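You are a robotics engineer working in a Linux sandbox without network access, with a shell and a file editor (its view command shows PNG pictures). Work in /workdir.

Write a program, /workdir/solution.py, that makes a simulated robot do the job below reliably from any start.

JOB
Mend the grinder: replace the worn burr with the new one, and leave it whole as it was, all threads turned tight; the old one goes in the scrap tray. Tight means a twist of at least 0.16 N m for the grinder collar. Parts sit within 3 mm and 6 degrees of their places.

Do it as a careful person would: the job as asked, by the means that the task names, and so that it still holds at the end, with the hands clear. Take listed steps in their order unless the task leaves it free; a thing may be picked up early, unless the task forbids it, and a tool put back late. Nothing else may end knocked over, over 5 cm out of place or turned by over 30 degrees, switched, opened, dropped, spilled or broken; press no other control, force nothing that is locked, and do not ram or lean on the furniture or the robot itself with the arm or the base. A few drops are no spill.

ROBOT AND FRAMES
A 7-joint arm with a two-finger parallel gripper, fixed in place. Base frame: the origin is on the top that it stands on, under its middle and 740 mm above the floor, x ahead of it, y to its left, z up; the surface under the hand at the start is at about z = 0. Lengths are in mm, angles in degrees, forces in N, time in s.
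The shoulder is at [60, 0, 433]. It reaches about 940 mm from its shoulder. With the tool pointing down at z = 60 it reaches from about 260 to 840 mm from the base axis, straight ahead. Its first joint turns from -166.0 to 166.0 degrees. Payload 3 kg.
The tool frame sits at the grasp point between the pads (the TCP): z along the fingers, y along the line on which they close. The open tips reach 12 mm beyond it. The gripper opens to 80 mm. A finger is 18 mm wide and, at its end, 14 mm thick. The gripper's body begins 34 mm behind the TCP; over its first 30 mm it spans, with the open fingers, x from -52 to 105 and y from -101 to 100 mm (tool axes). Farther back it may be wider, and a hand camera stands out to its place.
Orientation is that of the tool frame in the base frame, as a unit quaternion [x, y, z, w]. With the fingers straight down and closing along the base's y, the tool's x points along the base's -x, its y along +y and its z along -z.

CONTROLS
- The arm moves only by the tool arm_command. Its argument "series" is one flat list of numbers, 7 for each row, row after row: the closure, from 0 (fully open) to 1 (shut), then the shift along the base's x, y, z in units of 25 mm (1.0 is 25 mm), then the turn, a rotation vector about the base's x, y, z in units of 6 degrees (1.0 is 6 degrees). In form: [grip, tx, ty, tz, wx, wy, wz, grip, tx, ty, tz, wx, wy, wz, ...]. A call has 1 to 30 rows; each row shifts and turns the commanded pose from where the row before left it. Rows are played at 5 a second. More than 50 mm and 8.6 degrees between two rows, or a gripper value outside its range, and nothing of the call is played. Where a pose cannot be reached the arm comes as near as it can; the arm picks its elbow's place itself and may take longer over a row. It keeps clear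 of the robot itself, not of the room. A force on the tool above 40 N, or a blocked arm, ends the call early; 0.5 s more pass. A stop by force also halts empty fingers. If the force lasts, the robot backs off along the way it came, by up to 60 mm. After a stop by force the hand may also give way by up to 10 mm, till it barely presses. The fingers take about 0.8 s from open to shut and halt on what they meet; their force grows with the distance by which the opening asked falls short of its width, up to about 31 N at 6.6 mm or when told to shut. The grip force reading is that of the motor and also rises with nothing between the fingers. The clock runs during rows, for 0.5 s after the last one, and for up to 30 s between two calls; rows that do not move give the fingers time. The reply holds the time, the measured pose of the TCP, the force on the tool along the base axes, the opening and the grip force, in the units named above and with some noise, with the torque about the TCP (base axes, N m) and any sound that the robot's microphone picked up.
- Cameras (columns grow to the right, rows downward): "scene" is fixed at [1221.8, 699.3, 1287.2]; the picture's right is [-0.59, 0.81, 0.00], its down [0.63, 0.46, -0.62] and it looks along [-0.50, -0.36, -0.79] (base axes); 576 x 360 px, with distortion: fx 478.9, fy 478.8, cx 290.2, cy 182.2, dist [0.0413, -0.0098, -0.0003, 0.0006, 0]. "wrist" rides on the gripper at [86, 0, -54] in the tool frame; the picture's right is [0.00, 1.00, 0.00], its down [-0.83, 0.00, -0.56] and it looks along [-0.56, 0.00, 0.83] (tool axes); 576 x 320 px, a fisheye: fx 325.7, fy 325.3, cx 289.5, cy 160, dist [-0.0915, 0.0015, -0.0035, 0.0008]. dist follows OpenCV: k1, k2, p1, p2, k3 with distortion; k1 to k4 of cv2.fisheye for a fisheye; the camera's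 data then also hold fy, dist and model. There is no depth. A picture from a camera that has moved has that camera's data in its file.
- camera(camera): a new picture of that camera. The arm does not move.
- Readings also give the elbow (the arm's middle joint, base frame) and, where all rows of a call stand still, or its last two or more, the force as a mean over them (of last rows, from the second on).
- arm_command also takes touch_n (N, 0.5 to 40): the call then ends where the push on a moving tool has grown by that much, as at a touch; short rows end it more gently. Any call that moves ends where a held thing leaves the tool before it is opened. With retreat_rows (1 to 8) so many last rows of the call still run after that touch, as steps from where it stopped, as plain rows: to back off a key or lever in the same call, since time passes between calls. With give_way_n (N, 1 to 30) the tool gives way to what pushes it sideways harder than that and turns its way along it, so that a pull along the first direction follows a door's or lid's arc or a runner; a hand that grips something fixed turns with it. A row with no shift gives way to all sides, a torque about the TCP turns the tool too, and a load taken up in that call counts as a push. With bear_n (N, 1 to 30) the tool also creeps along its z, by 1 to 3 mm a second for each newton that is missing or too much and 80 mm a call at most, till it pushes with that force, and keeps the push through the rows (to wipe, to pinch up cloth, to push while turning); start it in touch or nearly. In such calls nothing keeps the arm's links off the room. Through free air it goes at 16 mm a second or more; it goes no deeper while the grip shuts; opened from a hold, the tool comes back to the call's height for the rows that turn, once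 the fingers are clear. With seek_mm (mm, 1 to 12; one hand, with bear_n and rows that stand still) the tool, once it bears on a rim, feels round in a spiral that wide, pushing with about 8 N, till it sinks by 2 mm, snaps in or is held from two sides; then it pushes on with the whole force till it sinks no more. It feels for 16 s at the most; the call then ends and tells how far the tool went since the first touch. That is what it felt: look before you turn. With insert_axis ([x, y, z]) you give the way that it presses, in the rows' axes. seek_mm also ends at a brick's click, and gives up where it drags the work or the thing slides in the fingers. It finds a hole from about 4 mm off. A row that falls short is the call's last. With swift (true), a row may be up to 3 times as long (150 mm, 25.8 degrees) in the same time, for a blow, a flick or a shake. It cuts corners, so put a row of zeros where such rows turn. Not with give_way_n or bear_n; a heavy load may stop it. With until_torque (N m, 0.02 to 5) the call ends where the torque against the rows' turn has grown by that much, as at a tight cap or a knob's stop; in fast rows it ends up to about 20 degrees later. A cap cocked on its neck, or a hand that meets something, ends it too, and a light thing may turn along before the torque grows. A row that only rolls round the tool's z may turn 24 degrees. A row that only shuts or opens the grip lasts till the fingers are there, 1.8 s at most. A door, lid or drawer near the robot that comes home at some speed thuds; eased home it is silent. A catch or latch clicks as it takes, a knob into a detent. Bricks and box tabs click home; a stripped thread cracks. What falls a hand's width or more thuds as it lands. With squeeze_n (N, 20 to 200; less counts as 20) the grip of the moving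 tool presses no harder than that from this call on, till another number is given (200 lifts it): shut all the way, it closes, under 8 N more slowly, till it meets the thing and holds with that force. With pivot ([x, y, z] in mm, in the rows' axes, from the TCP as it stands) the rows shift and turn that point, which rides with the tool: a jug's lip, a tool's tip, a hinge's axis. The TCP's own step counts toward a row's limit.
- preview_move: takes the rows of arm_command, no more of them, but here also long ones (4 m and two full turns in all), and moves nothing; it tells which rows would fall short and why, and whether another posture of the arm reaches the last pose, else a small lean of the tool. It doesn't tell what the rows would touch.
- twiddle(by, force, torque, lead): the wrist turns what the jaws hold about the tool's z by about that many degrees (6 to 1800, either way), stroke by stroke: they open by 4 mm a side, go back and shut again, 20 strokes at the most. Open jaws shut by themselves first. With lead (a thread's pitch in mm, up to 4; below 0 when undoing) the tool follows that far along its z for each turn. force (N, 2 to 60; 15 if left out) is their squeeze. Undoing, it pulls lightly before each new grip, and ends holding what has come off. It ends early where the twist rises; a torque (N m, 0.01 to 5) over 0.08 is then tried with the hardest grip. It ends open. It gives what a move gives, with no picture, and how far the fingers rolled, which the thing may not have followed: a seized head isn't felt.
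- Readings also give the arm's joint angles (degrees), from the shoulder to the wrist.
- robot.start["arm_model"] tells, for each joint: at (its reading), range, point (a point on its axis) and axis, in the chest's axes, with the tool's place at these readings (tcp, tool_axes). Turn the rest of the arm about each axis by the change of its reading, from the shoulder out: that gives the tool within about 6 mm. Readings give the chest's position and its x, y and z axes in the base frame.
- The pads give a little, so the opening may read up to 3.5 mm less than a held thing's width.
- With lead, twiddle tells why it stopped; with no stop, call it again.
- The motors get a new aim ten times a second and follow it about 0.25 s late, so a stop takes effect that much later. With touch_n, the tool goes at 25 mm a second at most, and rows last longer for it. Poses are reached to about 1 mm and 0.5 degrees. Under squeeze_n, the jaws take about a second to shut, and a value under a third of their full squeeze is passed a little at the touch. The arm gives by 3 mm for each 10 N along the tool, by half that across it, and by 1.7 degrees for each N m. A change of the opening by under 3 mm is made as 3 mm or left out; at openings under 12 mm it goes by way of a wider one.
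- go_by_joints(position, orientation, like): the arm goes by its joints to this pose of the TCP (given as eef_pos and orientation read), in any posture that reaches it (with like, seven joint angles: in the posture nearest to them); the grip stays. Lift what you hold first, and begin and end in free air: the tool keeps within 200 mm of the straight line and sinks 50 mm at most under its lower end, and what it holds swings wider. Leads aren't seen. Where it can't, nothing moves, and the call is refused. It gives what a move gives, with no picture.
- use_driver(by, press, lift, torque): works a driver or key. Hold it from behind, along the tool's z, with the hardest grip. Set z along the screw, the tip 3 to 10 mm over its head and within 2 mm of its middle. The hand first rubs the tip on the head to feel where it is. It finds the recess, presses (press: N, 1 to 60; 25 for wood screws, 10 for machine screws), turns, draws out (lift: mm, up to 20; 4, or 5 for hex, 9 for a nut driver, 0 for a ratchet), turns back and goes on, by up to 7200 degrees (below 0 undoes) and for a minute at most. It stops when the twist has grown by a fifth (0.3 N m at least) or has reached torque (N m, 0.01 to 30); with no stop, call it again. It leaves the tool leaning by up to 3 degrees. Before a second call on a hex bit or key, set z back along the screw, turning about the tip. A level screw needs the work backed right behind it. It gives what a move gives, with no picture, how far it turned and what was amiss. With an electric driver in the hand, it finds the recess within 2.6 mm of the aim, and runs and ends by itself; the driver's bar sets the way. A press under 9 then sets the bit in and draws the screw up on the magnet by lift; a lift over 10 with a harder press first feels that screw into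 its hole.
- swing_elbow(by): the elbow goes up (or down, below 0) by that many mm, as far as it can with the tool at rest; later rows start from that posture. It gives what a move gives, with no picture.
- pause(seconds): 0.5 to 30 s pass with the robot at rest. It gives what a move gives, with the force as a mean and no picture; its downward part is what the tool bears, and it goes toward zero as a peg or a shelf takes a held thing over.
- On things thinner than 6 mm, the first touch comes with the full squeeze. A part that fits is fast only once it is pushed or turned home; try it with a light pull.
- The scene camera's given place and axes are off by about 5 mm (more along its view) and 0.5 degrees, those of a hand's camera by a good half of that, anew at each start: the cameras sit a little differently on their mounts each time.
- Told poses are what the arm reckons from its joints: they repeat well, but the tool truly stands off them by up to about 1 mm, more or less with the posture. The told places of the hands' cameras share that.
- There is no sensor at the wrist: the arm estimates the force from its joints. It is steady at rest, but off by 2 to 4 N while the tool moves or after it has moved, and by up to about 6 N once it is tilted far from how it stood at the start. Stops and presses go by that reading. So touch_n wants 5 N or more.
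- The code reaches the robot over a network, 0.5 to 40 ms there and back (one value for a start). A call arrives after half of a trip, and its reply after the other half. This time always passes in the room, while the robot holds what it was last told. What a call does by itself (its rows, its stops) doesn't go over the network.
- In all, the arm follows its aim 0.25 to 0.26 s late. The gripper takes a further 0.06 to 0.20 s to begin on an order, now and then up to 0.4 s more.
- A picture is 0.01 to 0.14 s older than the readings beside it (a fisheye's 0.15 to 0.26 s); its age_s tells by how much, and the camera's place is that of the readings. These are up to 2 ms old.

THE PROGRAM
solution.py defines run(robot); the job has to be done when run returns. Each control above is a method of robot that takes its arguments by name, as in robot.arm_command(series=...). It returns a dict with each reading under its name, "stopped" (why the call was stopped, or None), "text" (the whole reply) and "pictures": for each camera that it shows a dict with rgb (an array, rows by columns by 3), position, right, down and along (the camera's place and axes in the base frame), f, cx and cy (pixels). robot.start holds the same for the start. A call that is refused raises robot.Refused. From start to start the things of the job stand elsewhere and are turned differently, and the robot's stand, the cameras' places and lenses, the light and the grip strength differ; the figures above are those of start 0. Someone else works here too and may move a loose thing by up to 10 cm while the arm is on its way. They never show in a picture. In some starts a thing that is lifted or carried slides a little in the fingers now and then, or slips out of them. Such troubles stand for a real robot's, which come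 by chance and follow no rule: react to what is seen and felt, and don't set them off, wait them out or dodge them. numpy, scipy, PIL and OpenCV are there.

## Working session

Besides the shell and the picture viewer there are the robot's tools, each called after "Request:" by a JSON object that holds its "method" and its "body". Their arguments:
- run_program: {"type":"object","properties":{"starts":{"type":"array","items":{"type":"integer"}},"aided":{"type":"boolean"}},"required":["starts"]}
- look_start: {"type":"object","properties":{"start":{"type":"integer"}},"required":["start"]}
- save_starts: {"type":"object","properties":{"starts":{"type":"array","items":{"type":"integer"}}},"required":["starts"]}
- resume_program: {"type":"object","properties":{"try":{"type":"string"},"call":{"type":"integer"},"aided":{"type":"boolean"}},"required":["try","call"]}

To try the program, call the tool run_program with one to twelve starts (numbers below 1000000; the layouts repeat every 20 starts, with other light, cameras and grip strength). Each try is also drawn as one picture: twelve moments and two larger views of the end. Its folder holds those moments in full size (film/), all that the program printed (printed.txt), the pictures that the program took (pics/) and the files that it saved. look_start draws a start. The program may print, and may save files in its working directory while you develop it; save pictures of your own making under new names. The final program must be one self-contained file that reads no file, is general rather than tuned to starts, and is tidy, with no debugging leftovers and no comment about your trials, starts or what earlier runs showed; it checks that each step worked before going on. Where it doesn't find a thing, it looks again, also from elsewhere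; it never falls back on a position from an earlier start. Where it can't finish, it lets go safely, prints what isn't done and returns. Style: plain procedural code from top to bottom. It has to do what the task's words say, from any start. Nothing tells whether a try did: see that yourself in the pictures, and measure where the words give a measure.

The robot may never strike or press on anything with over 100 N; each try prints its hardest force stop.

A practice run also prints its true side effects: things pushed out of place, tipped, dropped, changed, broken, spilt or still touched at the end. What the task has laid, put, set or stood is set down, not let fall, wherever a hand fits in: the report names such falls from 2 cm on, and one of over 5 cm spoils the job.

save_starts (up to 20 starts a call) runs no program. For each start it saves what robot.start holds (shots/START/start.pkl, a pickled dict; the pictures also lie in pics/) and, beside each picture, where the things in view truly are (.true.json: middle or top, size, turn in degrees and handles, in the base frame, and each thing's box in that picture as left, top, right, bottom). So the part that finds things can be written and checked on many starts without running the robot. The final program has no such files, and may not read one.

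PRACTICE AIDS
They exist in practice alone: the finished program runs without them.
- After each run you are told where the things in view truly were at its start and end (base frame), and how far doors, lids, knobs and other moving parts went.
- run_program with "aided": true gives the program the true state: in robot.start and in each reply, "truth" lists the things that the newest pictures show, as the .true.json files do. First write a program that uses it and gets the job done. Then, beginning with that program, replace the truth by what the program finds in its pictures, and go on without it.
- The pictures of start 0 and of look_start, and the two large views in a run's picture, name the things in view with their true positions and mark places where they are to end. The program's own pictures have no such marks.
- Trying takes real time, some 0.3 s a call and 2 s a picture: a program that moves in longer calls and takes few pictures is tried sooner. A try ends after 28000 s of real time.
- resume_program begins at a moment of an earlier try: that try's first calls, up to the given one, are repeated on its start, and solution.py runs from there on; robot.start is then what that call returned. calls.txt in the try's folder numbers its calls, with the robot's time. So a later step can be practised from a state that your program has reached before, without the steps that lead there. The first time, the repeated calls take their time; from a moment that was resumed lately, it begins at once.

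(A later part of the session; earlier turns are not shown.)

```bash
cd /workdir/dev && sed -n 330,760p main.py
```

```text
def agreement(edges, cells, normals, rim):
    """How well lines with these normals, so many cells away, agree with the edges; for each cell inside the rim."""
    columns, rows = np.clip(np.round(cells[:, :2]), -rim, rim).astype(int).T + rim
    kernel = np.zeros((2 * rim + 1, 2 * rim + 1), complex)
    np.add.at(kernel, (rows, columns), np.exp(2j * np.radians(heading(normals))))
    return sum(cv2.filter2D(np.float32(side(edges)), -1, np.float32(side(kernel))) for side in (np.real, np.imag))[rim:-rim, rim:-rim]


def circle_scores(pic, name, foot, half, step):
    """How well the circles of an upright part agree with the picture at each place of a square round foot."""
    axes, eye = part_frame(pic, foot, UP)
    local, _, corners = outline(name, eye)
    rim = int(50 / step)
    total = 0
    for i in PARTS[name]['edges']:
        grid = plane_grid(foot, half + rim * step, foot[2] + PARTS[name]['profile'][i][1], step)
        points = local[corners == i] @ axes
        total = total + agreement(edge_directions(pic, grid, step), points / step, points, rim)
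    return total / (corners >= 0).sum()


def likely_places(pic, name, foot, half):
    """The places at the height of foot and within half of it where the circles and colour of an upright part show best."""
    step = 0.5 if half <= 30 else 1.0 if half <= 200 else 2.0
    scores = circle_scores(pic, name, foot, half, step)
    peaks = (scores == ndimage.maximum_filter(scores, 7)) & (scores > 0.3)
    places = plane_grid(foot, half, foot[2], step)[peaks][np.argsort(-scores[peaks])]
    return [place for place in places[:60] if has_colour(pic, name, place)][:4]


def find_upright(pic, name, foot, half):
    """The part standing at the height of foot and within half of it, or None."""
    return best_fit([fit_part(pic, name, place) for place in likely_places(pic, name, foot, half)], 0.55)


def find_leaning(pic, name, foot, axis):
    """The part near the given pose, free to have risen and leant, or None."""
    fit = fit_part(pic, name, foot, axis, (4, 4, 4, 5, 5, 0), (8, 5, 3, 2, 2))
    if fit['match'] < 0.7:
        shifts = [np.zeros(3), 5 * UP, -5 * UP, *circle(5, 0, 4)]
        axes = [axis, *unit(axis + circle(0.2, 0, 4))]
        top = foot + size(name)[1] * axis
        fit = best_fit([fit] + [fit_part(pic, name, top + shift - size(name)[1] * other, other, (6, 6, 6, 10, 10, 0), (12, 8, 5, 3, 2, 2))
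                                for shift in shifts for other in axes])
    return best_fit([fit], 0.5)


def lying_guesses(pic, bowl):
    """The feet and axes at which a lying hopper, its bowl near the given point, agrees best with the edges and colours."""
    camera, black, smoky, guesses = camera_frame(pic)[0], is_dark(pic), is_smoky(pic), []
    edges = edge_directions(pic, plane_grid(bowl, 130, bowl[2], 2), 2)
    for stem in Rotation.from_euler('z', np.arange(0, 360, 8)[:, None], degrees=True).apply(LYING_BOWL - LYING_FOOT):
        foot, axis = bowl - stem, unit(stem)
        axes, eye = part_frame(pic, foot, axis)
        local, tangents, _ = outline('hopper', eye)
        rays = foot + np.array([local, local + tangents]) @ axes - camera
        points, ahead = camera - bowl + rays * (bowl[2] - camera[2]) / rays[..., 2:]
        feet = plane_grid(foot, 24, foot[2], 2).reshape(-1, 1, 3)
        scores = (2 * agreement(edges, points / 2, np.cross(UP, ahead - points), 53).ravel() / len(points)
                  + share(pic, black, feet + np.vstack([circle(11, 5, 6), circle(19, 20, 8)]) @ axes)
                  + share(pic, smoky, feet + np.vstack([circle(28, 50, 8), circle(38, 76, 12)]) @ axes))
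        guesses.append((scores.max(), feet[scores.argmax(), 0], axis))
    return [guess[1:] for guess in sorted(guesses, key=lambda guess: -guess[0])[:5]]


def find_lying(pic, near, half):
    """The hopper on its side, or None. It is tried on each smoky patch of the size of its bowl."""
    grid = plane_grid(near, half, LYING_BOWL[2], 4)
    smoky = sample(np.float32(is_smoky(pic)), project(pic, grid), 0)
    patches = ndimage.gaussian_filter(smoky, 4) - 0.7 * ndimage.gaussian_filter(smoky, 10)
    peaks = (patches == ndimage.maximum_filter(patches, 9)) & (patches > 0.2)
    fits = [fit_part(pic, 'hopper', foot, axis, (3, 3, 1, 1, 1, 5), (8, 5, 3, 2, 2))
            for bowl in grid[peaks][np.argsort(-patches[peaks])][:5] for foot, axis in lying_guesses(pic, bowl)]
    return best_fit([fit for fit in fits if share(pic, is_smoky(pic), fit['foot'] + 58 * fit['axis'] + circle(22, 0)) > 0.45], 0.6)


def calibrate(pics, foot):
    """Finds the error of the hand camera's mount from views of the lid, and returns the lid's place."""
    def misses(x):
        found = [((project(pic, rim + [*x[6:], foot[2]], x[:6]) - uv) * normal).sum(1) * weight for pic, rim, uv, normal, weight in views]
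        return np.concatenate([*found, x[:3] / 2, x[3:6] / 0.2])

    for _ in range(2):
        views = []
        for pic in pics:
            fit = best_fit([fit_part(pic, 'lid', foot + shift, UP, (6, 6, 4, 0, 0, 0), (12, 8, 5, 3, 2)) for shift in (0, *circle(4, 0, 3))])
            if fit['match'] > 0.5:
                axes, eye = part_frame(pic, fit['foot'], UP)
                local, tangents, corners = outline('lid', eye)
                rim, tangents = local[corners >= 0] @ axes, tangents[corners >= 0] @ axes
                uv, normal, weight, _ = find_edges(pic, rim + fit['foot'], tangents, 2)
                miss = np.linalg.norm(project(pic, rim + fit['foot']) - uv, axis=1)
                views.append((pic, rim, uv, normal, np.sqrt(weight / (1 + 4 * miss ** 2))))
        if len(views) < len(pics) - 2:
            raise Setback('the lid was not seen in enough views')
        x = least_squares(misses, [*state['mount'], *foot[:2]]).x
        state['mount'], foot = x[:6], np.array([*x[6:], foot[2]])
    return foot


def guess_grinder(pic):
    """Places where a red box shows under a dark neck and a round dark lid, the likeliest first."""
    grid = plane_grid(SHOULDER, 800, 0, 10)
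    red = share(pic, is_red(pic), grid[..., None, :] + np.vstack([circle(45, z, 12) for z in (40, 65, 90)]))
    lid = share(pic, is_dark(pic), grid[..., None, :] + np.vstack([circle(36, 235), circle(15, 235, 6), circle(15, 140, 6)]))
    beside = share(pic, is_dark(pic), grid[..., None, :] + circle(64, 235))
    score = np.minimum(red / 0.3, 1) * lid ** 2 * (1 - 0.7 * beside)
    peaks = (score == ndimage.maximum_filter(score, 15)) & (score > 0.05)
    return list(grid[peaks][np.argsort(-score[peaks])][:3])


def find_tray(pic, near, half):
    """The yellow tray's middle, points along its walls and the share of it that shows, or None."""
    grid = plane_grid(near, half, 20, 2)
    yellow = np.uint8(sample(np.float32(is_yellow(pic)), project(pic, grid), 0) > 0.5)
    labels, count = ndimage.label(ndimage.binary_opening(yellow, iterations=2))
    if not count:
        return None
    points = grid[labels == 1 + np.argmax(np.bincount(labels.ravel())[1:])]
    box = cv2.minAreaRect(np.float32(points[:, :2]))
    corners, shown = cv2.boxPoints(box), np.prod(box[1]) / (140 * 120)
    walls = np.linspace(corners, np.roll(corners, 1, 0), 20).reshape(-1, 2)
    return dict(middle=np.array([*box[0], TRAY_FLOOR]), walls=walls, shown=shown) if 0.15 < shown < 1.8 else None


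# ---------------------------------------------------------------- the arm

def arm_chain(joints):
    """For rows of joint angles: points on the joints' axes and the TCP; the joints' axes and the tool's."""
    model = state['arm']
    points = np.tile(np.vstack([model['point'], model['tcp']]) + SHOULDER * UP, (len(joints), 1, 1))
    axes = np.tile(np.vstack([model['axis'], model['tool_axes']]), (len(joints), 1, 1))
    for i in range(7):
        turn = Rotation.from_rotvec(axes[:, i] * (model['at'][i] - joints[:, i, None]), degrees=True).as_matrix()
        points[:, i + 1:] = points[:, i, None] + (points[:, i + 1:] - points[:, i, None]) @ turn
        axes[:, i + 1:] = axes[:, i + 1:] @ turn
    return points, axes


def solve_joints(poses):
    """Joint angles for the poses, with the elbow up and the arm little twisted; and whether the arm gets there."""
    joints = [0, 35, 0, 125, 0, 35, 0] + azimuth(poses)[:, None] * [1, 0, 0, 0, 0, 0, 1] - poses[:, 3:4] * np.eye(7)[6]
    wanted = orientation(poses)
    for pull in np.geomspace(1e-1, 1e-5, 16):
        points, axes = arm_chain(joints)
        turn = wanted * Rotation.from_matrix(axes[:, 7:])
        miss = np.hstack([(poses[:, :3] - points[:, 7]) / 5, turn.as_rotvec(degrees=True)])
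        slopes = np.concatenate([np.cross(axes[:, :7], points[:, 7:] - points[:, :7]) * np.pi / 900, axes[:, :7]], 2)
        normal = slopes @ slopes.transpose(0, 2, 1) + pull * np.diag(TWISTS + 0.1)
        step = np.linalg.solve(normal, slopes @ miss[..., None] - (pull * TWISTS * joints)[..., None])[..., 0]
        joints = joints + step / np.maximum(np.abs(step).max(1, keepdims=True) / 20, 1)
    low, high = np.transpose(state['arm']['range'])
    return joints, (np.abs(miss).max(1) < 0.5) & ((joints > low + 3) & (joints < high - 3)).all(1)


def within_reach(poses):
    """The poses, moved away from the robot or towards it as far as the elbow needs; and their joint angles."""
    poses = poses.copy()
    for _ in range(20):
        joints = solve_joints(poses)[0]
        push = 10.0 * (joints[:, 3] > 171) - 20.0 * (joints[:, 3] < 32)
        if not push.any():
            break
        poses[:, :3] += push[:, None] * outward(poses)
    return poses, joints


def wrist_bend(joints):
    """How far the wrist is bent in the arm's plane. Near zero, any sideways move would twist the forearm right round."""
    return joints[..., 5] * np.cos(np.radians(joints[..., 4]))


# ---------------------------------------------------------------- the room round the hand

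def grinder_centre():
    return state['where']['seat']['foot'] * FLAT


def in_grinder(place):
    return apart(place['foot'], grinder_centre()) < 40 and place['foot'][2] > 95


def map_bench(pics):
    """Maps the bench: a cell is no higher than the lowest point over it behind which a camera sees wood.

    The far rim of the bench counts as high, since a wall may stand there.
    """
    centre = grinder_centre()
    grid = plane_grid(centre, 640, 0, 10)
    heights = np.full(grid.shape[:2], 300.0)
    for pic in pics:
        clear = cv2.erode(np.float32(is_wood(pic) | is_yellow(pic)), np.ones((2, 2)))
        for z in (0, 15, 30, 50, 70, 90, 110, 130, 160, 190, 220, 260):
            heights[(sample(clear, project(pic, grid + z * UP), 0) > 0.9) & (heights > z)] = z
    hull = cv2.convexHull(np.argwhere(ndimage.binary_opening(heights == 0, iterations=3))[:, ::-1].astype(np.int32))
    bench = cv2.fillConvexPoly(np.zeros(heights.shape, np.uint8), hull, 1) > 0
    heights[~ndimage.binary_erosion(bench, iterations=2)] = 0
    heights[apart(grid, state['where']['new burr']['foot']) < 40] = 0
    grinder = apart(grid, centre) < 135
    heights[grinder] = np.minimum(heights[grinder], 110)
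    plate = (np.abs(grid[..., :2] - [-18, 40]) < [188, 191]).all(-1)
    heights[plate] = 100
    heights[apart(grid, SHOULDER) < 85] = 300
    inland = 10 * ndimage.distance_transform_edt(bench)
    far_rim = (apart(grid, centre) > 470) & (inland < 170) & ~plate
    heights[far_rim] = 300
    state.update(grid=grid, heights=heights, inland=inland)


def obstacle_heights(without):
    grid, heights = state['grid'], state['heights'].copy()
    columns, rows = np.clip(np.round((state['tray']['walls'] - grid[0, 0, :2]) / 10).astype(int), 0, len(grid) - 1).T
    heights[rows, columns] = np.maximum(heights[rows, columns], 28)
    for radius, top in ((60, GRINDER_TOP), (26, 119)):
        under = apart(grid, grinder_centre()) < radius
        heights[under] = np.maximum(heights[under], top)
    for name, place in state['where'].items():
        if name not in (without, state['held'], 'seat'):
            radius, height = size(name)
            middle = place['foot'] + place['axis'] * height / 2
            upright, sideways = abs(place['axis'][2]), np.linalg.norm(place['axis'][:2])
            under = apart(grid, middle) < radius + 3 + height / 4 * sideways
            heights[under] = np.maximum(heights[under], middle[2] + upright * height / 2 + radius * sideways)
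    return heights


def distance_field(without=None):
    """Distances to the mapped things, below zero inside them."""
    solid = obstacle_heights(without)[..., None] > 10 * np.arange(46) + 3
    return np.where(solid, 4 - 10 * ndimage.distance_transform_edt(solid), 10 * ndimage.distance_transform_edt(~solid) - 6)


def hand_spheres(opening):
    """Spheres [x, y, z, radius] in the tool's frame that cover the hand, its camera and what it holds."""
    spheres = [(*point, 0) for point in HAND_BODY]
    spheres += [(0, side * (opening / 2 + out), z, 10) for side in (-1, 1) for out, z in ((7, 2), (22, -22))]
    spheres += [(0, 0, z, 55) for z in (-130, -200)]
    if state['held']:
        foot, axis = state['in_hand']
        turn = turn_between(UP, axis)
        for r, z in PARTS[state['held']]['profile']:
            spheres += [(*point, 0) for point in turn.apply(circle(r, z, 8)) + foot]
    return np.array(spheres, float)


def clearances(field, poses, joints, opening):
    """For each pose, the distances from the mapped things to the spheres of the hand, wrist and forearm."""
    spheres = hand_spheres(opening)
    hand = spheres[:, :3] @ orientation(poses).as_matrix().transpose(0, 2, 1)
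    points, axes = arm_chain(joints)
    arm = points[:, 5, None] - points[:, 7, None] + ARM_SPHERES[:, :2] @ axes[:, 4:6]
    leeway = [arm @ Rotation.from_rotvec(turn * axes[:, 6], degrees=True).as_matrix() for turn in (-15, 15)]
    cells = (poses[:, None, :3] + np.hstack([hand, *leeway]) - state['grid'][0, 0])[..., [1, 0, 2]] / 10
    distances = ndimage.map_coordinates(field, np.moveaxis(cells, -1, 0), order=1, mode='nearest')
    return distances - np.r_[spheres[:, 3], ARM_SPHERES[:, 2], ARM_SPHERES[:, 2]]


# ---------------------------------------------------------------- moving

def measured_pose():
    reply = state['reply']
    point = np.array(reply['eef_pos'], float)
    return make_pose(point, Rotation.from_quat(reply['orientation']), azimuth(point) - reply['joint angles'][6])


def held_place():
    pose = measured_pose()
    foot, axis = state['in_hand']
    return pose[:3] + orientation(pose).apply(foot), orientation(pose).apply(axis)


def record_grip(foot, axis):
    pose = measured_pose()
    state['in_hand'] = orientation(pose).inv().apply([foot - pose[:3], axis])


def is_held_aslant():
    return lean(-state['in_hand'][1]) > 6


def lose_part():
    name, foot = state['held'], held_place()[0]
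    landing = dict(foot=foot, axis=UP, fell=True)
    landing['foot'] = grinder_centre() + resting_height(name) * UP if in_grinder(landing) else foot * FLAT
    state['where'][name].update(landing)
    state['held'] = None
    raise Setback(f'the {name} slipped out of the fingers')


def note(reply):
    """Keeps the readings, and raises a setback if the held part has left the fingers."""
    state['reply'] = reply
    if state['held'] and reply['opening'] < max(PARTS[state['held']]['width'] - 8, 0.5):
        lose_part()
    return reply


def rows_through(waypoints, step, turn):
    poses = [measured_pose()]
    for pose in waypoints:
        change = pose - poses[-1]
        count = int(np.ceil(max(np.linalg.norm(change[:3]) / step, np.abs(change[3:]).sum() / turn, 1)))
        poses += list(np.linspace(poses[-1], pose, count + 1)[1:])
    poses = np.array(poses)
    turns = (orientation(poses[1:]) * orientation(poses[:-1]).inv()).as_rotvec(degrees=True)
    return np.column_stack([np.full(len(turns), state['closure']), np.diff(poses[:, :3], axis=0) / 25, turns / 6])


def move(robot, *waypoints, step=25, turn=8, rest=0, **limits):
    """Moves the tool straight through the waypoints; tells whether it got there without a stop."""
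    rows = rows_through(waypoints + waypoints[-1:] * rest, step, turn)
    for first in range(0, len(rows), 30):
        reply = note(robot.arm_command(series=rows[first:first + 30].ravel().tolist(), **limits))
        if reply['stopped'] or 'out of reach' in reply['text']:
            return False
    return True


def rise(robot, by, **limits):
    return move(robot, shifted(measured_pose(), by * UP), **limits)


def back_off(robot, by):
    return move(robot, within_reach(backed(measured_pose(), by)[None])[0][0], step=8)


def set_opening(robot, opening):
    state['closure'] = 1 - opening / 80
    return note(robot.arm_command(series=[state['closure'], 0, 0, 0, 0, 0, 0]))['opening']


def room_at(field, poses, joints):
    """The least distance from the mapped things at each pose, with the fingers as they are or are about to be."""
    return clearances(field, poses, joints, max(state['reply']['opening'], 80 * (1 - state['closure']))).min(1)


def route(goal, room):
    """Waypoints round the robot's base to over the goal, and whether there is room to go down from there freely.

    They are raised wherever something is in the way or the wrist is too straight.
    """
    ends = np.array([measured_pose(), goal])
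    count = int(max(apart(*ends) / 25, np.abs(ends[0] - ends[1])[3:].max() / 8)) + 2
    poses = np.linspace(*ends, count)
    bearing, radius = np.radians(np.linspace(*azimuth(ends), count)), np.linspace(*apart(ends, SHOULDER), count)
    poses[:, :2] = SHOULDER[:2] + np.stack([radius * np.cos(bearing), radius * np.sin(bearing)], 1)
    sideways = np.ptp(azimuth(ends)) > 3 or np.ptp(orientation(ends).apply(UP), axis=0).max() > 0.06
    poses, joints = within_reach(poses)
    if 'grid' not in state:
        return poses, True
    field = distance_field()
    at_ends = room_at(field, ends, joints[[0, -1]])
    margin = np.minimum(room, (np.maximum(at_ends, 12) - 3 + 0.5 * apart(poses[:, None], ends)).min(1))
    for _ in range(40):
        low = (poses[:, 2] < ROUTE_HEIGHT) & ((room_at(field, poses, joints) < margin) | sideways & (wrist_bend(joints) < 15))
        if not low.any():
            break
        heights = poses[:, 2] + 12 * low
        poses[:, 2] = np.minimum(np.maximum.accumulate(heights), np.maximum.accumulate(heights[::-1])[::-1])
        poses, joints = within_reach(poses)
    return poses, at_ends[1] > 15


def straighten(robot):
    """Brings the elbow back into the arm's plane, out of which it drifts on the way round the base. The tool stays."""
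    pose, drifted = measured_pose(), np.array(state['reply']['joint angles'])
    straight = solve_joints(pose[None])[0][0]
    steps = int(np.abs((straight - drifted) * TWISTS).max() + 14) // 20
    if wrist_bend(straight) > 12 and wrist_bend(drifted) > 0:
        for like in np.linspace(drifted, straight, steps + 1)[1:]:
            try:
                note(robot.go_by_joints(position=pose[:3].tolist(), orientation=orientation(pose).as_quat().tolist(), like=like.tolist()))
            except robot.Refused:
                return


def travel(robot, goal):
    """Takes the tool to the goal over all that is in the way; after a stop, once more, higher and by feel."""
    briskly, by_feel = dict(step=20 if state['held'] else 25), dict(step=5, touch_n=12)
    for room, limits in ((25, briskly), (120, by_feel)):
        waypoints, free = route(goal, room)
        for leg in np.array_split(waypoints, 1 + np.ptp(azimuth(waypoints)) // 35):
            if not move(robot, *leg, **limits):
                break
            straighten(robot)
        else:
            if move(robot, goal, rest=1, **(limits if free else by_feel)):
                return
            if not free:
                break
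        back_off(robot, 50)
    raise Setback('the hand did not get through')


def pose_costs(name, poses):
    """What speaks against each pose for handling a part: want of reach or room, a twisted arm, or an earlier failure."""
    joints, reached = solve_joints(poses)
    lowest = (poses[:, None, 2] + orientation(poses).as_matrix()[:, 2] @ HAND_BODY.T).min(1)
    costs = np.where(reached & solve_joints(poses + HOVER * np.eye(6)[2])[1] & (lowest > 5), 0, np.inf)
    room = clearances(distance_field(name), poses, joints, PARTS[name]['open'])
    for wanted, weight in ((15, 1.5), (50, 0.2)):
        costs += weight * np.linalg.norm(np.maximum(wanted - room, 0), 4, axis=1)
    costs += np.abs(joints[:, 4]) * np.where(joints[:, 5] > 20, 0.1, 1.5)
    for failed in state['failed']:
        turn = np.degrees((orientation(poses) * orientation(failed).inv()).magnitude())
        costs += 30 * np.exp(-(apart(poses, failed) / 70) ** 2 - (turn / 30) ** 2)
    return costs


def choose_pose(name, poses, costs):
    """The number of the best pose for handling a part, given further costs of each."""
    costs = costs + pose_costs(name, poses)
    if np.isinf(costs).all():
        raise Setback(f'the place of the {name} is out of reach')
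    state['chosen'] = poses[np.argmin(costs)]
    return np.argmin(costs)


def take_picture(robot, camera='wrist'):
    return prepare(robot.camera(camera=camera)['pictures'][camera], state['reply'])


def look_from(robot, pose):
    state['closure'] = 1 if state['held'] else 0
    travel(robot, within_reach(pose[None])[0][0])
    return take_picture(robot)


def overview_pose(point, height, turn):
```

```bash
cd /workdir/dev && sed -n 760,1218p main.py
```

```text
def overview_pose(point, height, turn):
    """A pose with the fingers down that has the point in view, as far as the arm comfortably gets there."""
    yaw = azimuth(point) + turn
    over = point + orientation([0, 0, 0, yaw, 0, 0]).apply([40, 0, 0])
    place = SHOULDER * FLAT + outward(over) * np.clip(apart(over, SHOULDER), 330, 680) + height * UP
    return np.array([*place, yaw, 0, 0])


# ---------------------------------------------------------------- getting to know the bench

def find_grinder(robot):
    """Looks for the lid from above, where the scene camera suggests it and round the hand's own place."""
    here = measured_pose()[:3] * FLAT
    for turn in (-75, 5, 90, 170):
        for guess in guess_grinder(take_picture(robot, 'scene')) + [here]:
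            pic = look_from(robot, overview_pose(guess, SURVEY_HEIGHT, turn))
            lid = find_upright(pic, 'lid', guess * FLAT + PARTS['lid']['home'] * UP, 300)
            if lid:
                return lid['foot']
    raise Stuck('the grinder was not found')


def survey(robot):
    """Finds the grinder, the tray and the new burr, maps the bench and calibrates the hand's camera."""
    state['mount'] = np.zeros(6)
    rise(robot, SURVEY_HEIGHT - measured_pose()[2])
    lid = find_grinder(robot)
    wide = [look_from(robot, overview_pose(lid, SURVEY_HEIGHT, turn)) for turn in (-75, 5, 90, 170)]
    lid = calibrate(wide, lid)
    near = [look_from(robot, np.array([*lid[:2], height, azimuth(lid) + turn, 0, 0]))
            for height, turn in ((320, 135), (320, -45), (320, 45), (272, 45))]
    lid = calibrate(wide + near, lid)
    if fit_part(near[-1], 'lid', lid)['match'] < 0.5:
        raise Setback('the views of the grinder do not agree')
    state['yaw'] = azimuth(lid) + 45
    state['where'] = {name: dict(foot=lid * FLAT + part['home'] * UP, axis=UP, yaw=state['yaw'], fell=False)
                      for name, part in PARTS.items()}
    pics = wide + [take_picture(robot, 'scene')]
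    burrs, trays = [], []
    for aside in (None, *circle(150, 0, 4)):
        if aside is not None:
            rise(robot, SURVEY_HEIGHT - measured_pose()[2])
            wide = [look_from(robot, overview_pose(lid + aside, SURVEY_HEIGHT, turn)) for turn in (-45, 135)]
        burrs += filter(None, [find_upright(pic, 'new burr', lid * FLAT, 460) for pic in wide])
        trays += filter(None, [find_tray(pic, lid, 600) for pic in wide])
        if burrs and trays:
            state['where']['new burr'].update(best_fit(burrs))
            state['tray'] = min(trays, key=lambda tray: abs(tray['shown'] - 1.1))
            return map_bench(pics)
    raise Stuck('the scrap tray was not found' if burrs else 'the new burr was not found')


# ---------------------------------------------------------------- finding a part again

def resting_height(name):
    """The height at which a part comes to rest when it is put into the grinder."""
    return PARTS[name]['home'] + (THREAD_LENGTH if name == 'collar' else 0)


def plausible(name, fit):
    """Whether a fit is borne by the grinder, the tray or the bench, and is not at the place of another part."""
    foot = fit['foot']
    if apart(foot, grinder_centre()) < 25:
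        return foot[2] > PARTS[name]['home'] - 4
    if foot[2] > 40:
        return apart(foot, grinder_centre()) < 100
    if foot[2] == TRAY_FLOOR and apart(foot, state['tray']['middle']) > 80:
        return False
    return foot[2] > -3 and all(apart(foot, place['foot']) > 25 for other, place in state['where'].items()
                                if other != name and not in_grinder(place))


def find_in_grinder(pic, name, half):
    """The part at its height in the grinder, unless it clearly sits higher up; or None."""
    place = state['where'][name]
    fit = best_fit([find_upright(pic, name, place['foot'] * FLAT + z * UP, half) for z in {PARTS[name]['home'], resting_height(name)}])
    free = find_leaning(pic, name, (fit or place)['foot'], (fit or place)['axis'])
    if free and (not fit or free['foot'][2] > fit['foot'][2] + 1.8 and free['match'] > fit['match'] + 0.04):
        return free
    return fit


def sightings(pic, name, half):
    """Lists of fits of a part, for one way in which it may rest after the other, the likeliest first."""
    place = state['where'][name]
    spot = place['foot'] * FLAT
    if in_grinder(place):
        for span in (20, half):
            yield [find_in_grinder(pic, name, span)]
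    if name != 'seat':
        for span in (20, half):
            yield [find_upright(pic, name, spot + z * UP, span) for z in (0, TRAY_FLOOR)]
        if lean(place['axis']) > 3:
            yield [best_fit([find_leaning(pic, name, place['foot'], place['axis'])], 0.58)]
        if name == 'hopper':
            yield [find_lying(pic, spot, half)]
        yield [find_upright(pic, name, spot + GRINDER_TOP * UP, half)]
        yield [best_fit([find_leaning(pic, name, foot, UP)], 0.7) for foot in likely_places(pic, name, spot + 6 * UP, half)[:2]]


def recognise(pic, name, half):
    """The part in a picture, within half of where it is expected, or None."""
    for fits in sightings(pic, name, half):
        fit = best_fit([fit for fit in fits if fit and plausible(name, fit)])
        if fit:
            return fit
    return None


def search(robot, name):
    """Looks for a part from higher up and from several sides."""
    foot = state['where'][name]['foot']
    for point, height in ((foot, foot[2] + 260), (grinder_centre(), SURVEY_HEIGHT)):
        for turn in (90, 5, -75, 170):
            found = recognise(look_from(robot, overview_pose(point, min(height, SURVEY_HEIGHT), turn)), name, height)
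            if found:
                return found
    raise Stuck(f'the {name} was not found')


def hand_choices(place, pitches):
    """Yaws and pitches that the hand may take at a part on the bench, and what speaks against each."""
    yaw, pitch = np.meshgrid([place['yaw'], *azimuth(place['foot']) + np.arange(-105, 196, 15)], pitches)
    return yaw.ravel(), pitch.ravel(), (0.03 * np.abs(yaw - place['yaw']) + 14 * (pitch != 0) + 0.5 * np.abs(pitch)).ravel()


def choose_grasp(name):
    """The best pose for taking a part. On the bench the hand may turn, and lean where it cannot stand straight."""
    part, place, poses = PARTS[name], state['where'][name], []
    yaws, pitches, costs = ([state['yaw']], [0], 0) if in_grinder(place) else hand_choices(place, (0, 12, -12, 24, -24, 36, -36))
    for yaw, pitch in zip(yaws, pitches):
        turn = turn_between(UP, place['axis']) * orientation([0, 0, 0, yaw, pitch, 0])
        point = place['foot'] + place['axis'] * (part['hold'] + 0.11 * abs(pitch)) + turn.apply([0, part['side'], 0])
        poses.append(make_pose(point, turn, yaw))
    return poses[choose_pose(name, np.array(poses), costs)]


def stand_up(robot):
    """Tips the lying hopper back onto its foot by pushing the top of its rim with the shut fingers."""
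    place = state['where']['hopper']
    foot, ahead = place['foot'] * FLAT, unit(place['axis'] * FLAT)
    place.update(foot=foot - 10 * ahead, axis=UP)
    yaws, pitches, costs = hand_choices(place, (0, 12, -12, 24, -24))
    paths = np.array([[[*foot + x * ahead + z * UP, yaw, pitch, 0] for x, z in STAND_UP_PATH] for yaw, pitch in zip(yaws, pitches)])
    costs += pose_costs('hopper', paths[:, -1]) + 12 * np.abs(np.sin(np.radians(yaws - heading(ahead))))
    path = paths[choose_pose('hopper', paths[:, 0], costs)]
    state['closure'] = 1
    travel(robot, backed(path[0], HOVER))
    if not move(robot, *path, step=4, touch_n=7):
        raise Setback('the hand met something at the lying hopper')
    back_off(robot, HOVER)


def locate(robot, name):
    """Finds a part from close above and returns its place. A hopper that has tipped over is stood up first."""
    place = state['where'][name]
    for _ in range(5):
        expected = place['foot']
        pic = look_from(robot, backed(choose_grasp(name), 72))
        place.update(recognise(pic, name, 130) or search(robot, name))
        if name == 'hopper' and lean(place['axis']) > 50:
            stand_up(robot)
        elif np.linalg.norm(place['foot'] - expected) < 12:
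            return place
    raise Setback(f'the {name} was not seen clearly')


def locate_in_grinder(robot, name):
    """Finds a part that sits in the grinder; the rest of the grinder has moved along with it."""
    others = [place for other, place in state['where'].items() if other != name and in_grinder(place)]
    before = state['where'][name]['foot']
    shift = (locate(robot, name)['foot'] - before) * FLAT
    for place in others:
        place['foot'] = place['foot'] + shift


def is_seated(name, height):
    place, support = state['where'][name], state['where'][PARTS[name]['over']]
    return abs(place['foot'][2] - height) < 2.5 and lean(place['axis']) < 4 and apart(place['foot'], support['foot']) < 3


# ---------------------------------------------------------------- taking and leaving a part

def close_on(robot, name, pose):
    """Goes down round the part and grips it."""
    part = PARTS[name]
    state['closure'] = 1 - part['open'] / 80
    travel(robot, backed(pose, 32))
    if not move(robot, backed(pose, 32), pose, step=4, touch_n=7) and np.linalg.norm(measured_pose()[:3] - pose[:3]) > 3:
        raise Setback(f'the fingers met something beside the {name}')
    if not max(part['width'] - 4, 0.5) < set_opening(robot, 0) < part['width'] + 4:
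        set_opening(robot, part['open'])
        raise Setback(f'the fingers did not close on the {name}')


def unscrew(robot, pose):
    """Turns the collar back stroke by stroke, pulling lightly, until it lifts off its thread."""
    stroke = 160
    start = pose + [0, 0, 2, -stroke / 2, 0, 0]
    for _ in range(10):
        set_opening(robot, 80)
        move(robot, start, rest=1)
        move(robot, start, rest=1)
        set_opening(robot, 0)
        record_grip(pose[:3] * FLAT + (resting_height('collar') - 0.5) * UP, UP)
        if not move(robot, measured_pose() + [0, 0, stroke / 360 * THREAD_PITCH + 1, stroke, 0, 0]):
            break
        if rise(robot, 8, step=1.5, touch_n=8):
            state['screwed'] = False
            return
    set_opening(robot, 80)
    raise Setback('the collar did not come off its thread')


def pick_up(robot, name):
    place = state['where'][name]
    if in_grinder(place) and not place['fell']:
        locate_in_grinder(robot, name)
    else:
        locate(robot, name)
    pose = choose_grasp(name)
    close_on(robot, name, pose)
    record_grip(place['foot'], place['axis'])
    if name == 'collar' and state['screwed']:
        unscrew(robot, pose)
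    state['in_hand'][:, 1] = -PARTS[name]['side'], 0
    state['held'] = name
    for force in (12, 25):
        if rise(robot, 22, step=4, touch_n=force):
            rise(robot, HOVER - 22, step=8)
            return
    state['held'] = None
    set_opening(robot, PARTS[name]['open'])
    raise Setback(f'the {name} did not come free')


def check_grip(robot):
    """Measures in a picture how the part sits in the fingers, in case it has slid or turned. Seen end on, that does not show."""
    name, pic = state['held'], take_picture(robot)
    foot, axis = held_place()
    if abs(unit(camera_frame(pic)[0] - pic['tcp']) @ axis) > 0.75:
        return
    fit = fit_part(pic, name, foot, axis, (1.5, 0.7, 0, 0, 0, 0), (5, 3, 2), pic['tool'])
    starts = [(pic['tool'] @ [x, 0, z], Rotation.from_rotvec(pic['tool'][:, 1] * turn, degrees=True))
              for x, z in ((0, 0), (0, 5), (0, 10), (0, 15), (-5, 4), (5, 4)) for turn in (0, -9, 9, -18, 18)]
    slid = best_fit([fit_part(pic, name, pic['tcp'] + shift + turn.apply(foot - pic['tcp']), turn.apply(axis),
                              (3, 0.7, 3, 0.7, 5, 0), (8, 5, 3, 2), pic['tool']) for shift, turn in starts])
    if slid['match'] > fit['match'] + 0.08:
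        fit = slid
    if fit['match'] > 0.5:
        record_grip(fit['foot'], fit['axis'])


def resting_poses(feet, yaws):
    """The poses of the tool that stand the held part on the feet."""
    foot, axis = state['in_hand']
    poses = make_pose(np.zeros(3), turn_between(DOWN.apply(axis), UP) * DOWN, 0) + np.array(yaws)[..., None] * np.eye(6)[3]
    poses[..., :3] = feet - orientation(poses).apply(foot)
    return poses


def set_down(robot, foot, yaw, shifts, leeway):
    """Lowers the held part onto foot, trying the small shifts until it is borne at most leeway too high, and lets go."""
    name = state['held']
    for shift in shifts:
        travel(robot, resting_poses(foot + HOVER * UP, yaw))
        check_grip(robot)
        pose = resting_poses(foot + shift, yaw)
        above = shifted(pose, 18 * UP)
        if move(robot, shifted(pose, HOVER * UP), above, step=4, rest=2, touch_n=7):
            if move(robot, above, shifted(pose, -(6 + leeway) * UP), step=2, touch_n=6) or not state['reply']['stopped']:
                break
            if measured_pose()[2] < pose[2] + leeway:
                state['where'][name].update(foot=foot, axis=UP, yaw=yaw, fell=False)
                state['held'] = None
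                set_opening(robot, PARTS[name]['open'])
                back_off(robot, 30)
                return
        rise(robot, pose[2] + HOVER - measured_pose()[2], step=6)
    raise Setback(f'the {name} did not go down into its place')


def choose_spot(feet, costs):
    """Of the given feet, the best for setting down the held part, and the hand's yaw there."""
    turns = np.arange(-90, 181, 30)
    yaws = (azimuth(feet)[:, None] + turns).ravel()
    feet, costs = np.repeat(feet, len(turns), 0), np.repeat(costs, len(turns))
    best = choose_pose(state['held'], resting_poses(feet, yaws), costs + 0.03 * np.abs(yaws - state['yaw']))
    return feet[best], yaws[best]


def park(robot):
    """Sets the held part down on a bare spot, out of the way of the other things."""
    name, grid, tray = state['held'], state['grid'], state['tray']['middle']
    radius, height = size(name)
    bare = 10 * ndimage.distance_transform_edt((obstacle_heights(name) == 0) & (apart(grid, tray) > 70))
    distance, reach = apart(grid, grinder_centre()), apart(grid, SHOULDER)
    fit = (bare > radius + 15) & (state['inland'] > radius + 45) & (distance > radius + 110) & (distance < 350) & (reach > 330) & (reach < 740)
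    fit[::2] = fit[:, ::2] = False
    if not fit.any():
        raise Stuck(f'there is no room to put the {name} down')
    feet = grid[fit]
    costs = 0.03 * distance[fit] + 0.2 * np.maximum(radius + 80 - state['inland'][fit], 0) + 0.1 * np.maximum(420 - reach[fit], 0)
    for other in (tray, *(place['foot'] for other, place in state['where'].items() if other != name)):
        costs += 0.2 * np.maximum((200 if height > 60 else 130) - apart(feet, other), 0)
    if is_held_aslant():
        costs += 0.5 * np.maximum(130 - bare[fit], 0)
    set_down(robot, *choose_spot(feet, costs), np.zeros((2, 3)), 8)


# ---------------------------------------------------------------- the steps of the job

def stands_on_bench(place):
    return abs(place['foot'][2]) < 3 and lean(place['axis']) < 6


def put_aside(robot, name):
    place = state['where'][name]
    if not state['held']:
        if place['fell'] and stands_on_bench(locate(robot, name)):
            return
        pick_up(robot, name)
    park(robot)
    if not stands_on_bench(locate(robot, name)):
        raise Setback(f'the {name} does not stand on the bench')


def locate_tray(robot):
    """Finds the tray from above and returns its middle."""
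    for height, turn in ((190, 45), (190, 135), (300, -45), (300, 90), (SURVEY_HEIGHT, 5), (SURVEY_HEIGHT, 170)):
        near = state['tray']['middle']
        found = find_tray(look_from(robot, overview_pose(near, height, turn)), near, 300)
        if found:
            state['tray'] = found
            if found['shown'] > 0.8:
                return found['middle']
    raise Setback('the scrap tray was not seen')


def scrap(robot, name):
    if not state['held']:
        pick_up(robot, name)
    shifts = np.vstack([np.zeros(3), circle(12, 0, 6)])
    set_down(robot, *choose_spot(locate_tray(robot) + shifts, apart(shifts, shifts[0])), np.zeros((2, 3)), 8)
    foot = locate(robot, name)['foot']
    pic = take_picture(robot)
    if share(pic, is_yellow(pic), foot + circle(30, 0, 40)) < 0.4:
        raise Setback(f'the {name} is not in the tray')


def build_in(robot, name):
    place, over = state['where'][name], PARTS[name]['over']
    if state['held']:
        park(robot)
    elif in_grinder(place):
        locate(robot, name)
        if is_seated(name, resting_height(name)):
            return
        if in_grinder(place):
            put_aside(robot, name)
    locate_in_grinder(robot, over)
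    pick_up(robot, name)
    for _ in range(2):
        if is_held_aslant():
            park(robot)
            pick_up(robot, name)
    foot = state['where'][over]['foot'] * FLAT + resting_height(name) * UP
    set_down(robot, foot, state['yaw'], np.vstack([np.zeros((2, 3)), circle(1.3, 0, 5)]), 2.2)
    locate(robot, name)
    if not is_seated(name, resting_height(name)):
        raise Setback(f'the {name} does not sit right')


def feels_tight(robot):
    """Turns the collar on in small steps and tells whether it then bears the tightening torque at rest."""
    set_opening(robot, 0)
    slack = note(robot.pause(seconds=0.5))['ft_torque'][2]
    for _ in range(25):
        move(robot, measured_pose() - [0, 0, 0, 1, 0, 0], rest=2)
        if state['reply']['ft_torque'][2] - slack > TIGHT_TORQUE:
            return True
    return False


def tighten(robot, name):
    place = state['where'][name]
    locate_in_grinder(robot, name)
    close_on(robot, name, shifted(choose_grasp(name), -2 * UP))
    state['screwed'] = True
    for _ in range(4):
        if 'twist' in note(robot.twiddle(by=1400, force=30, lead=THREAD_PITCH, torque=TIGHT_TORQUE))['text']:
            break
    set_opening(robot, 80)
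    place['foot'] = place['foot'] * FLAT + PARTS[name]['home'] * UP
    move(robot, choose_grasp(name), rest=2)
    tight = feels_tight(robot)
    set_opening(robot, 80)
    back_off(robot, 30)
    locate_in_grinder(robot, name)
    if not tight or not is_seated(name, PARTS[name]['home']):
        raise Setback(f'the {name} is not tight')


def persist(robot, step, *names):
    """Repeats a step after each setback, avoiding the poses that have led to one."""
    state.update(failed=[], chosen=None)
    for _ in range(10):
        try:
            return step(robot, *names)
        except Setback as setback:
            reason = str(setback)
            print(f'{reason}; trying again')
            if state['chosen'] is not None:
                state['failed'].append(state['chosen'])
            try:
                back_off(robot, 30)
            except Setback:
                pass
    raise Stuck(reason)


def let_go(robot):
    """Sets down what the hand still holds, on a bare spot if it can, else on whatever lies under it."""
    try:
        persist(robot, park)
    except Stuck:
        name, state['held'] = state['held'], None
        upright = within_reach(measured_pose()[None] * [1, 1, 1, 1, 0, 0])[0][0]
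        move(robot, upright, upright * [1, 1, 0, 1, 1, 1], step=4, touch_n=6)
        if name and state['reply']['stopped']:
            set_opening(robot, PARTS[name]['open'])


def run(robot):
    state.clear()
    state.update(reply=robot.start, arm=robot.start['arm_model'], wood={}, held=None, closure=0, screwed=True)
    steps = [('put the lid aside', put_aside, 'lid'),
             ('put the hopper aside', put_aside, 'hopper'),
             ('unscrew the collar', put_aside, 'collar'),
             ('put the ring aside', put_aside, 'ring'),
             ('scrap the worn burr', scrap, 'worn burr'),
             ('put in the new burr', build_in, 'new burr'),
             ('put back the ring', build_in, 'ring'),
             ('put back the collar', build_in, 'collar'),
             ('tighten the collar', tighten, 'collar'),
             ('put back the hopper', build_in, 'hopper'),
             ('put back the lid', build_in, 'lid')]
    try:
        persist(robot, survey)
        while steps:
            persist(robot, *steps[0][1:])
            steps.pop(0)
        print('The grinder is mended.')
    except (Stuck, robot.Refused) as reason:
        print(f'Giving up: {reason}. Not done:', ', '.join(step[0] for step in steps))
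        if state['held']:
            let_go(robot)
    state['held'] = None
    back_off(robot, 100)
```

```bash
cd /workdir/dev && cat main.py shim.py > ../solution.py && cp main.py main_v29.py && python3 -c "import ast;ast.parse(open('/workdir/solution.py').read())" && ls /workdir /workdir/runs | head -120
```

```text
/workdir:
dev
pics
runs
shots
solution.py
start0

/workdir/runs:
002_start1
003_start12
004_start18
005_start8
006_start8
007_start8
008_start8
009_start8
010_start8
011_start8
012_start8
013_start8
014_start8
015_start15
016_start28
016_start38
016_start48
016_start8
017_start0
017_start1
017_start2
017_start3
018_start0
019_start1
019_start10
019_start11
019_start13
019_start14
019_start15
019_start17
019_start2
019_start3
019_start5
019_start7
019_start9
020_start8
021_start0
021_start10
021_start14
021_start15
021_start3
021_start38
022_start0
022_start1
022_start10
022_start15
022_start16
022_start17
022_start18
022_start19
022_start2
022_start4
022_start6
022_start9
023_start10
024_start10
025_start0
025_start21
025_start22
025_start24
025_start26
025_start29
025_start30
025_start32
025_start35
025_start37
025_start39
025_start58
026_start0
026_start1
026_start11
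026_start13
026_start3
026_start5
026_start7
026_start8
027_start8
028_start0
028_start1
028_start10
028_start11
028_start12
028_start15
028_start17
028_start2
028_start3
028_start4
028_start6
028_start9
029_start1
```

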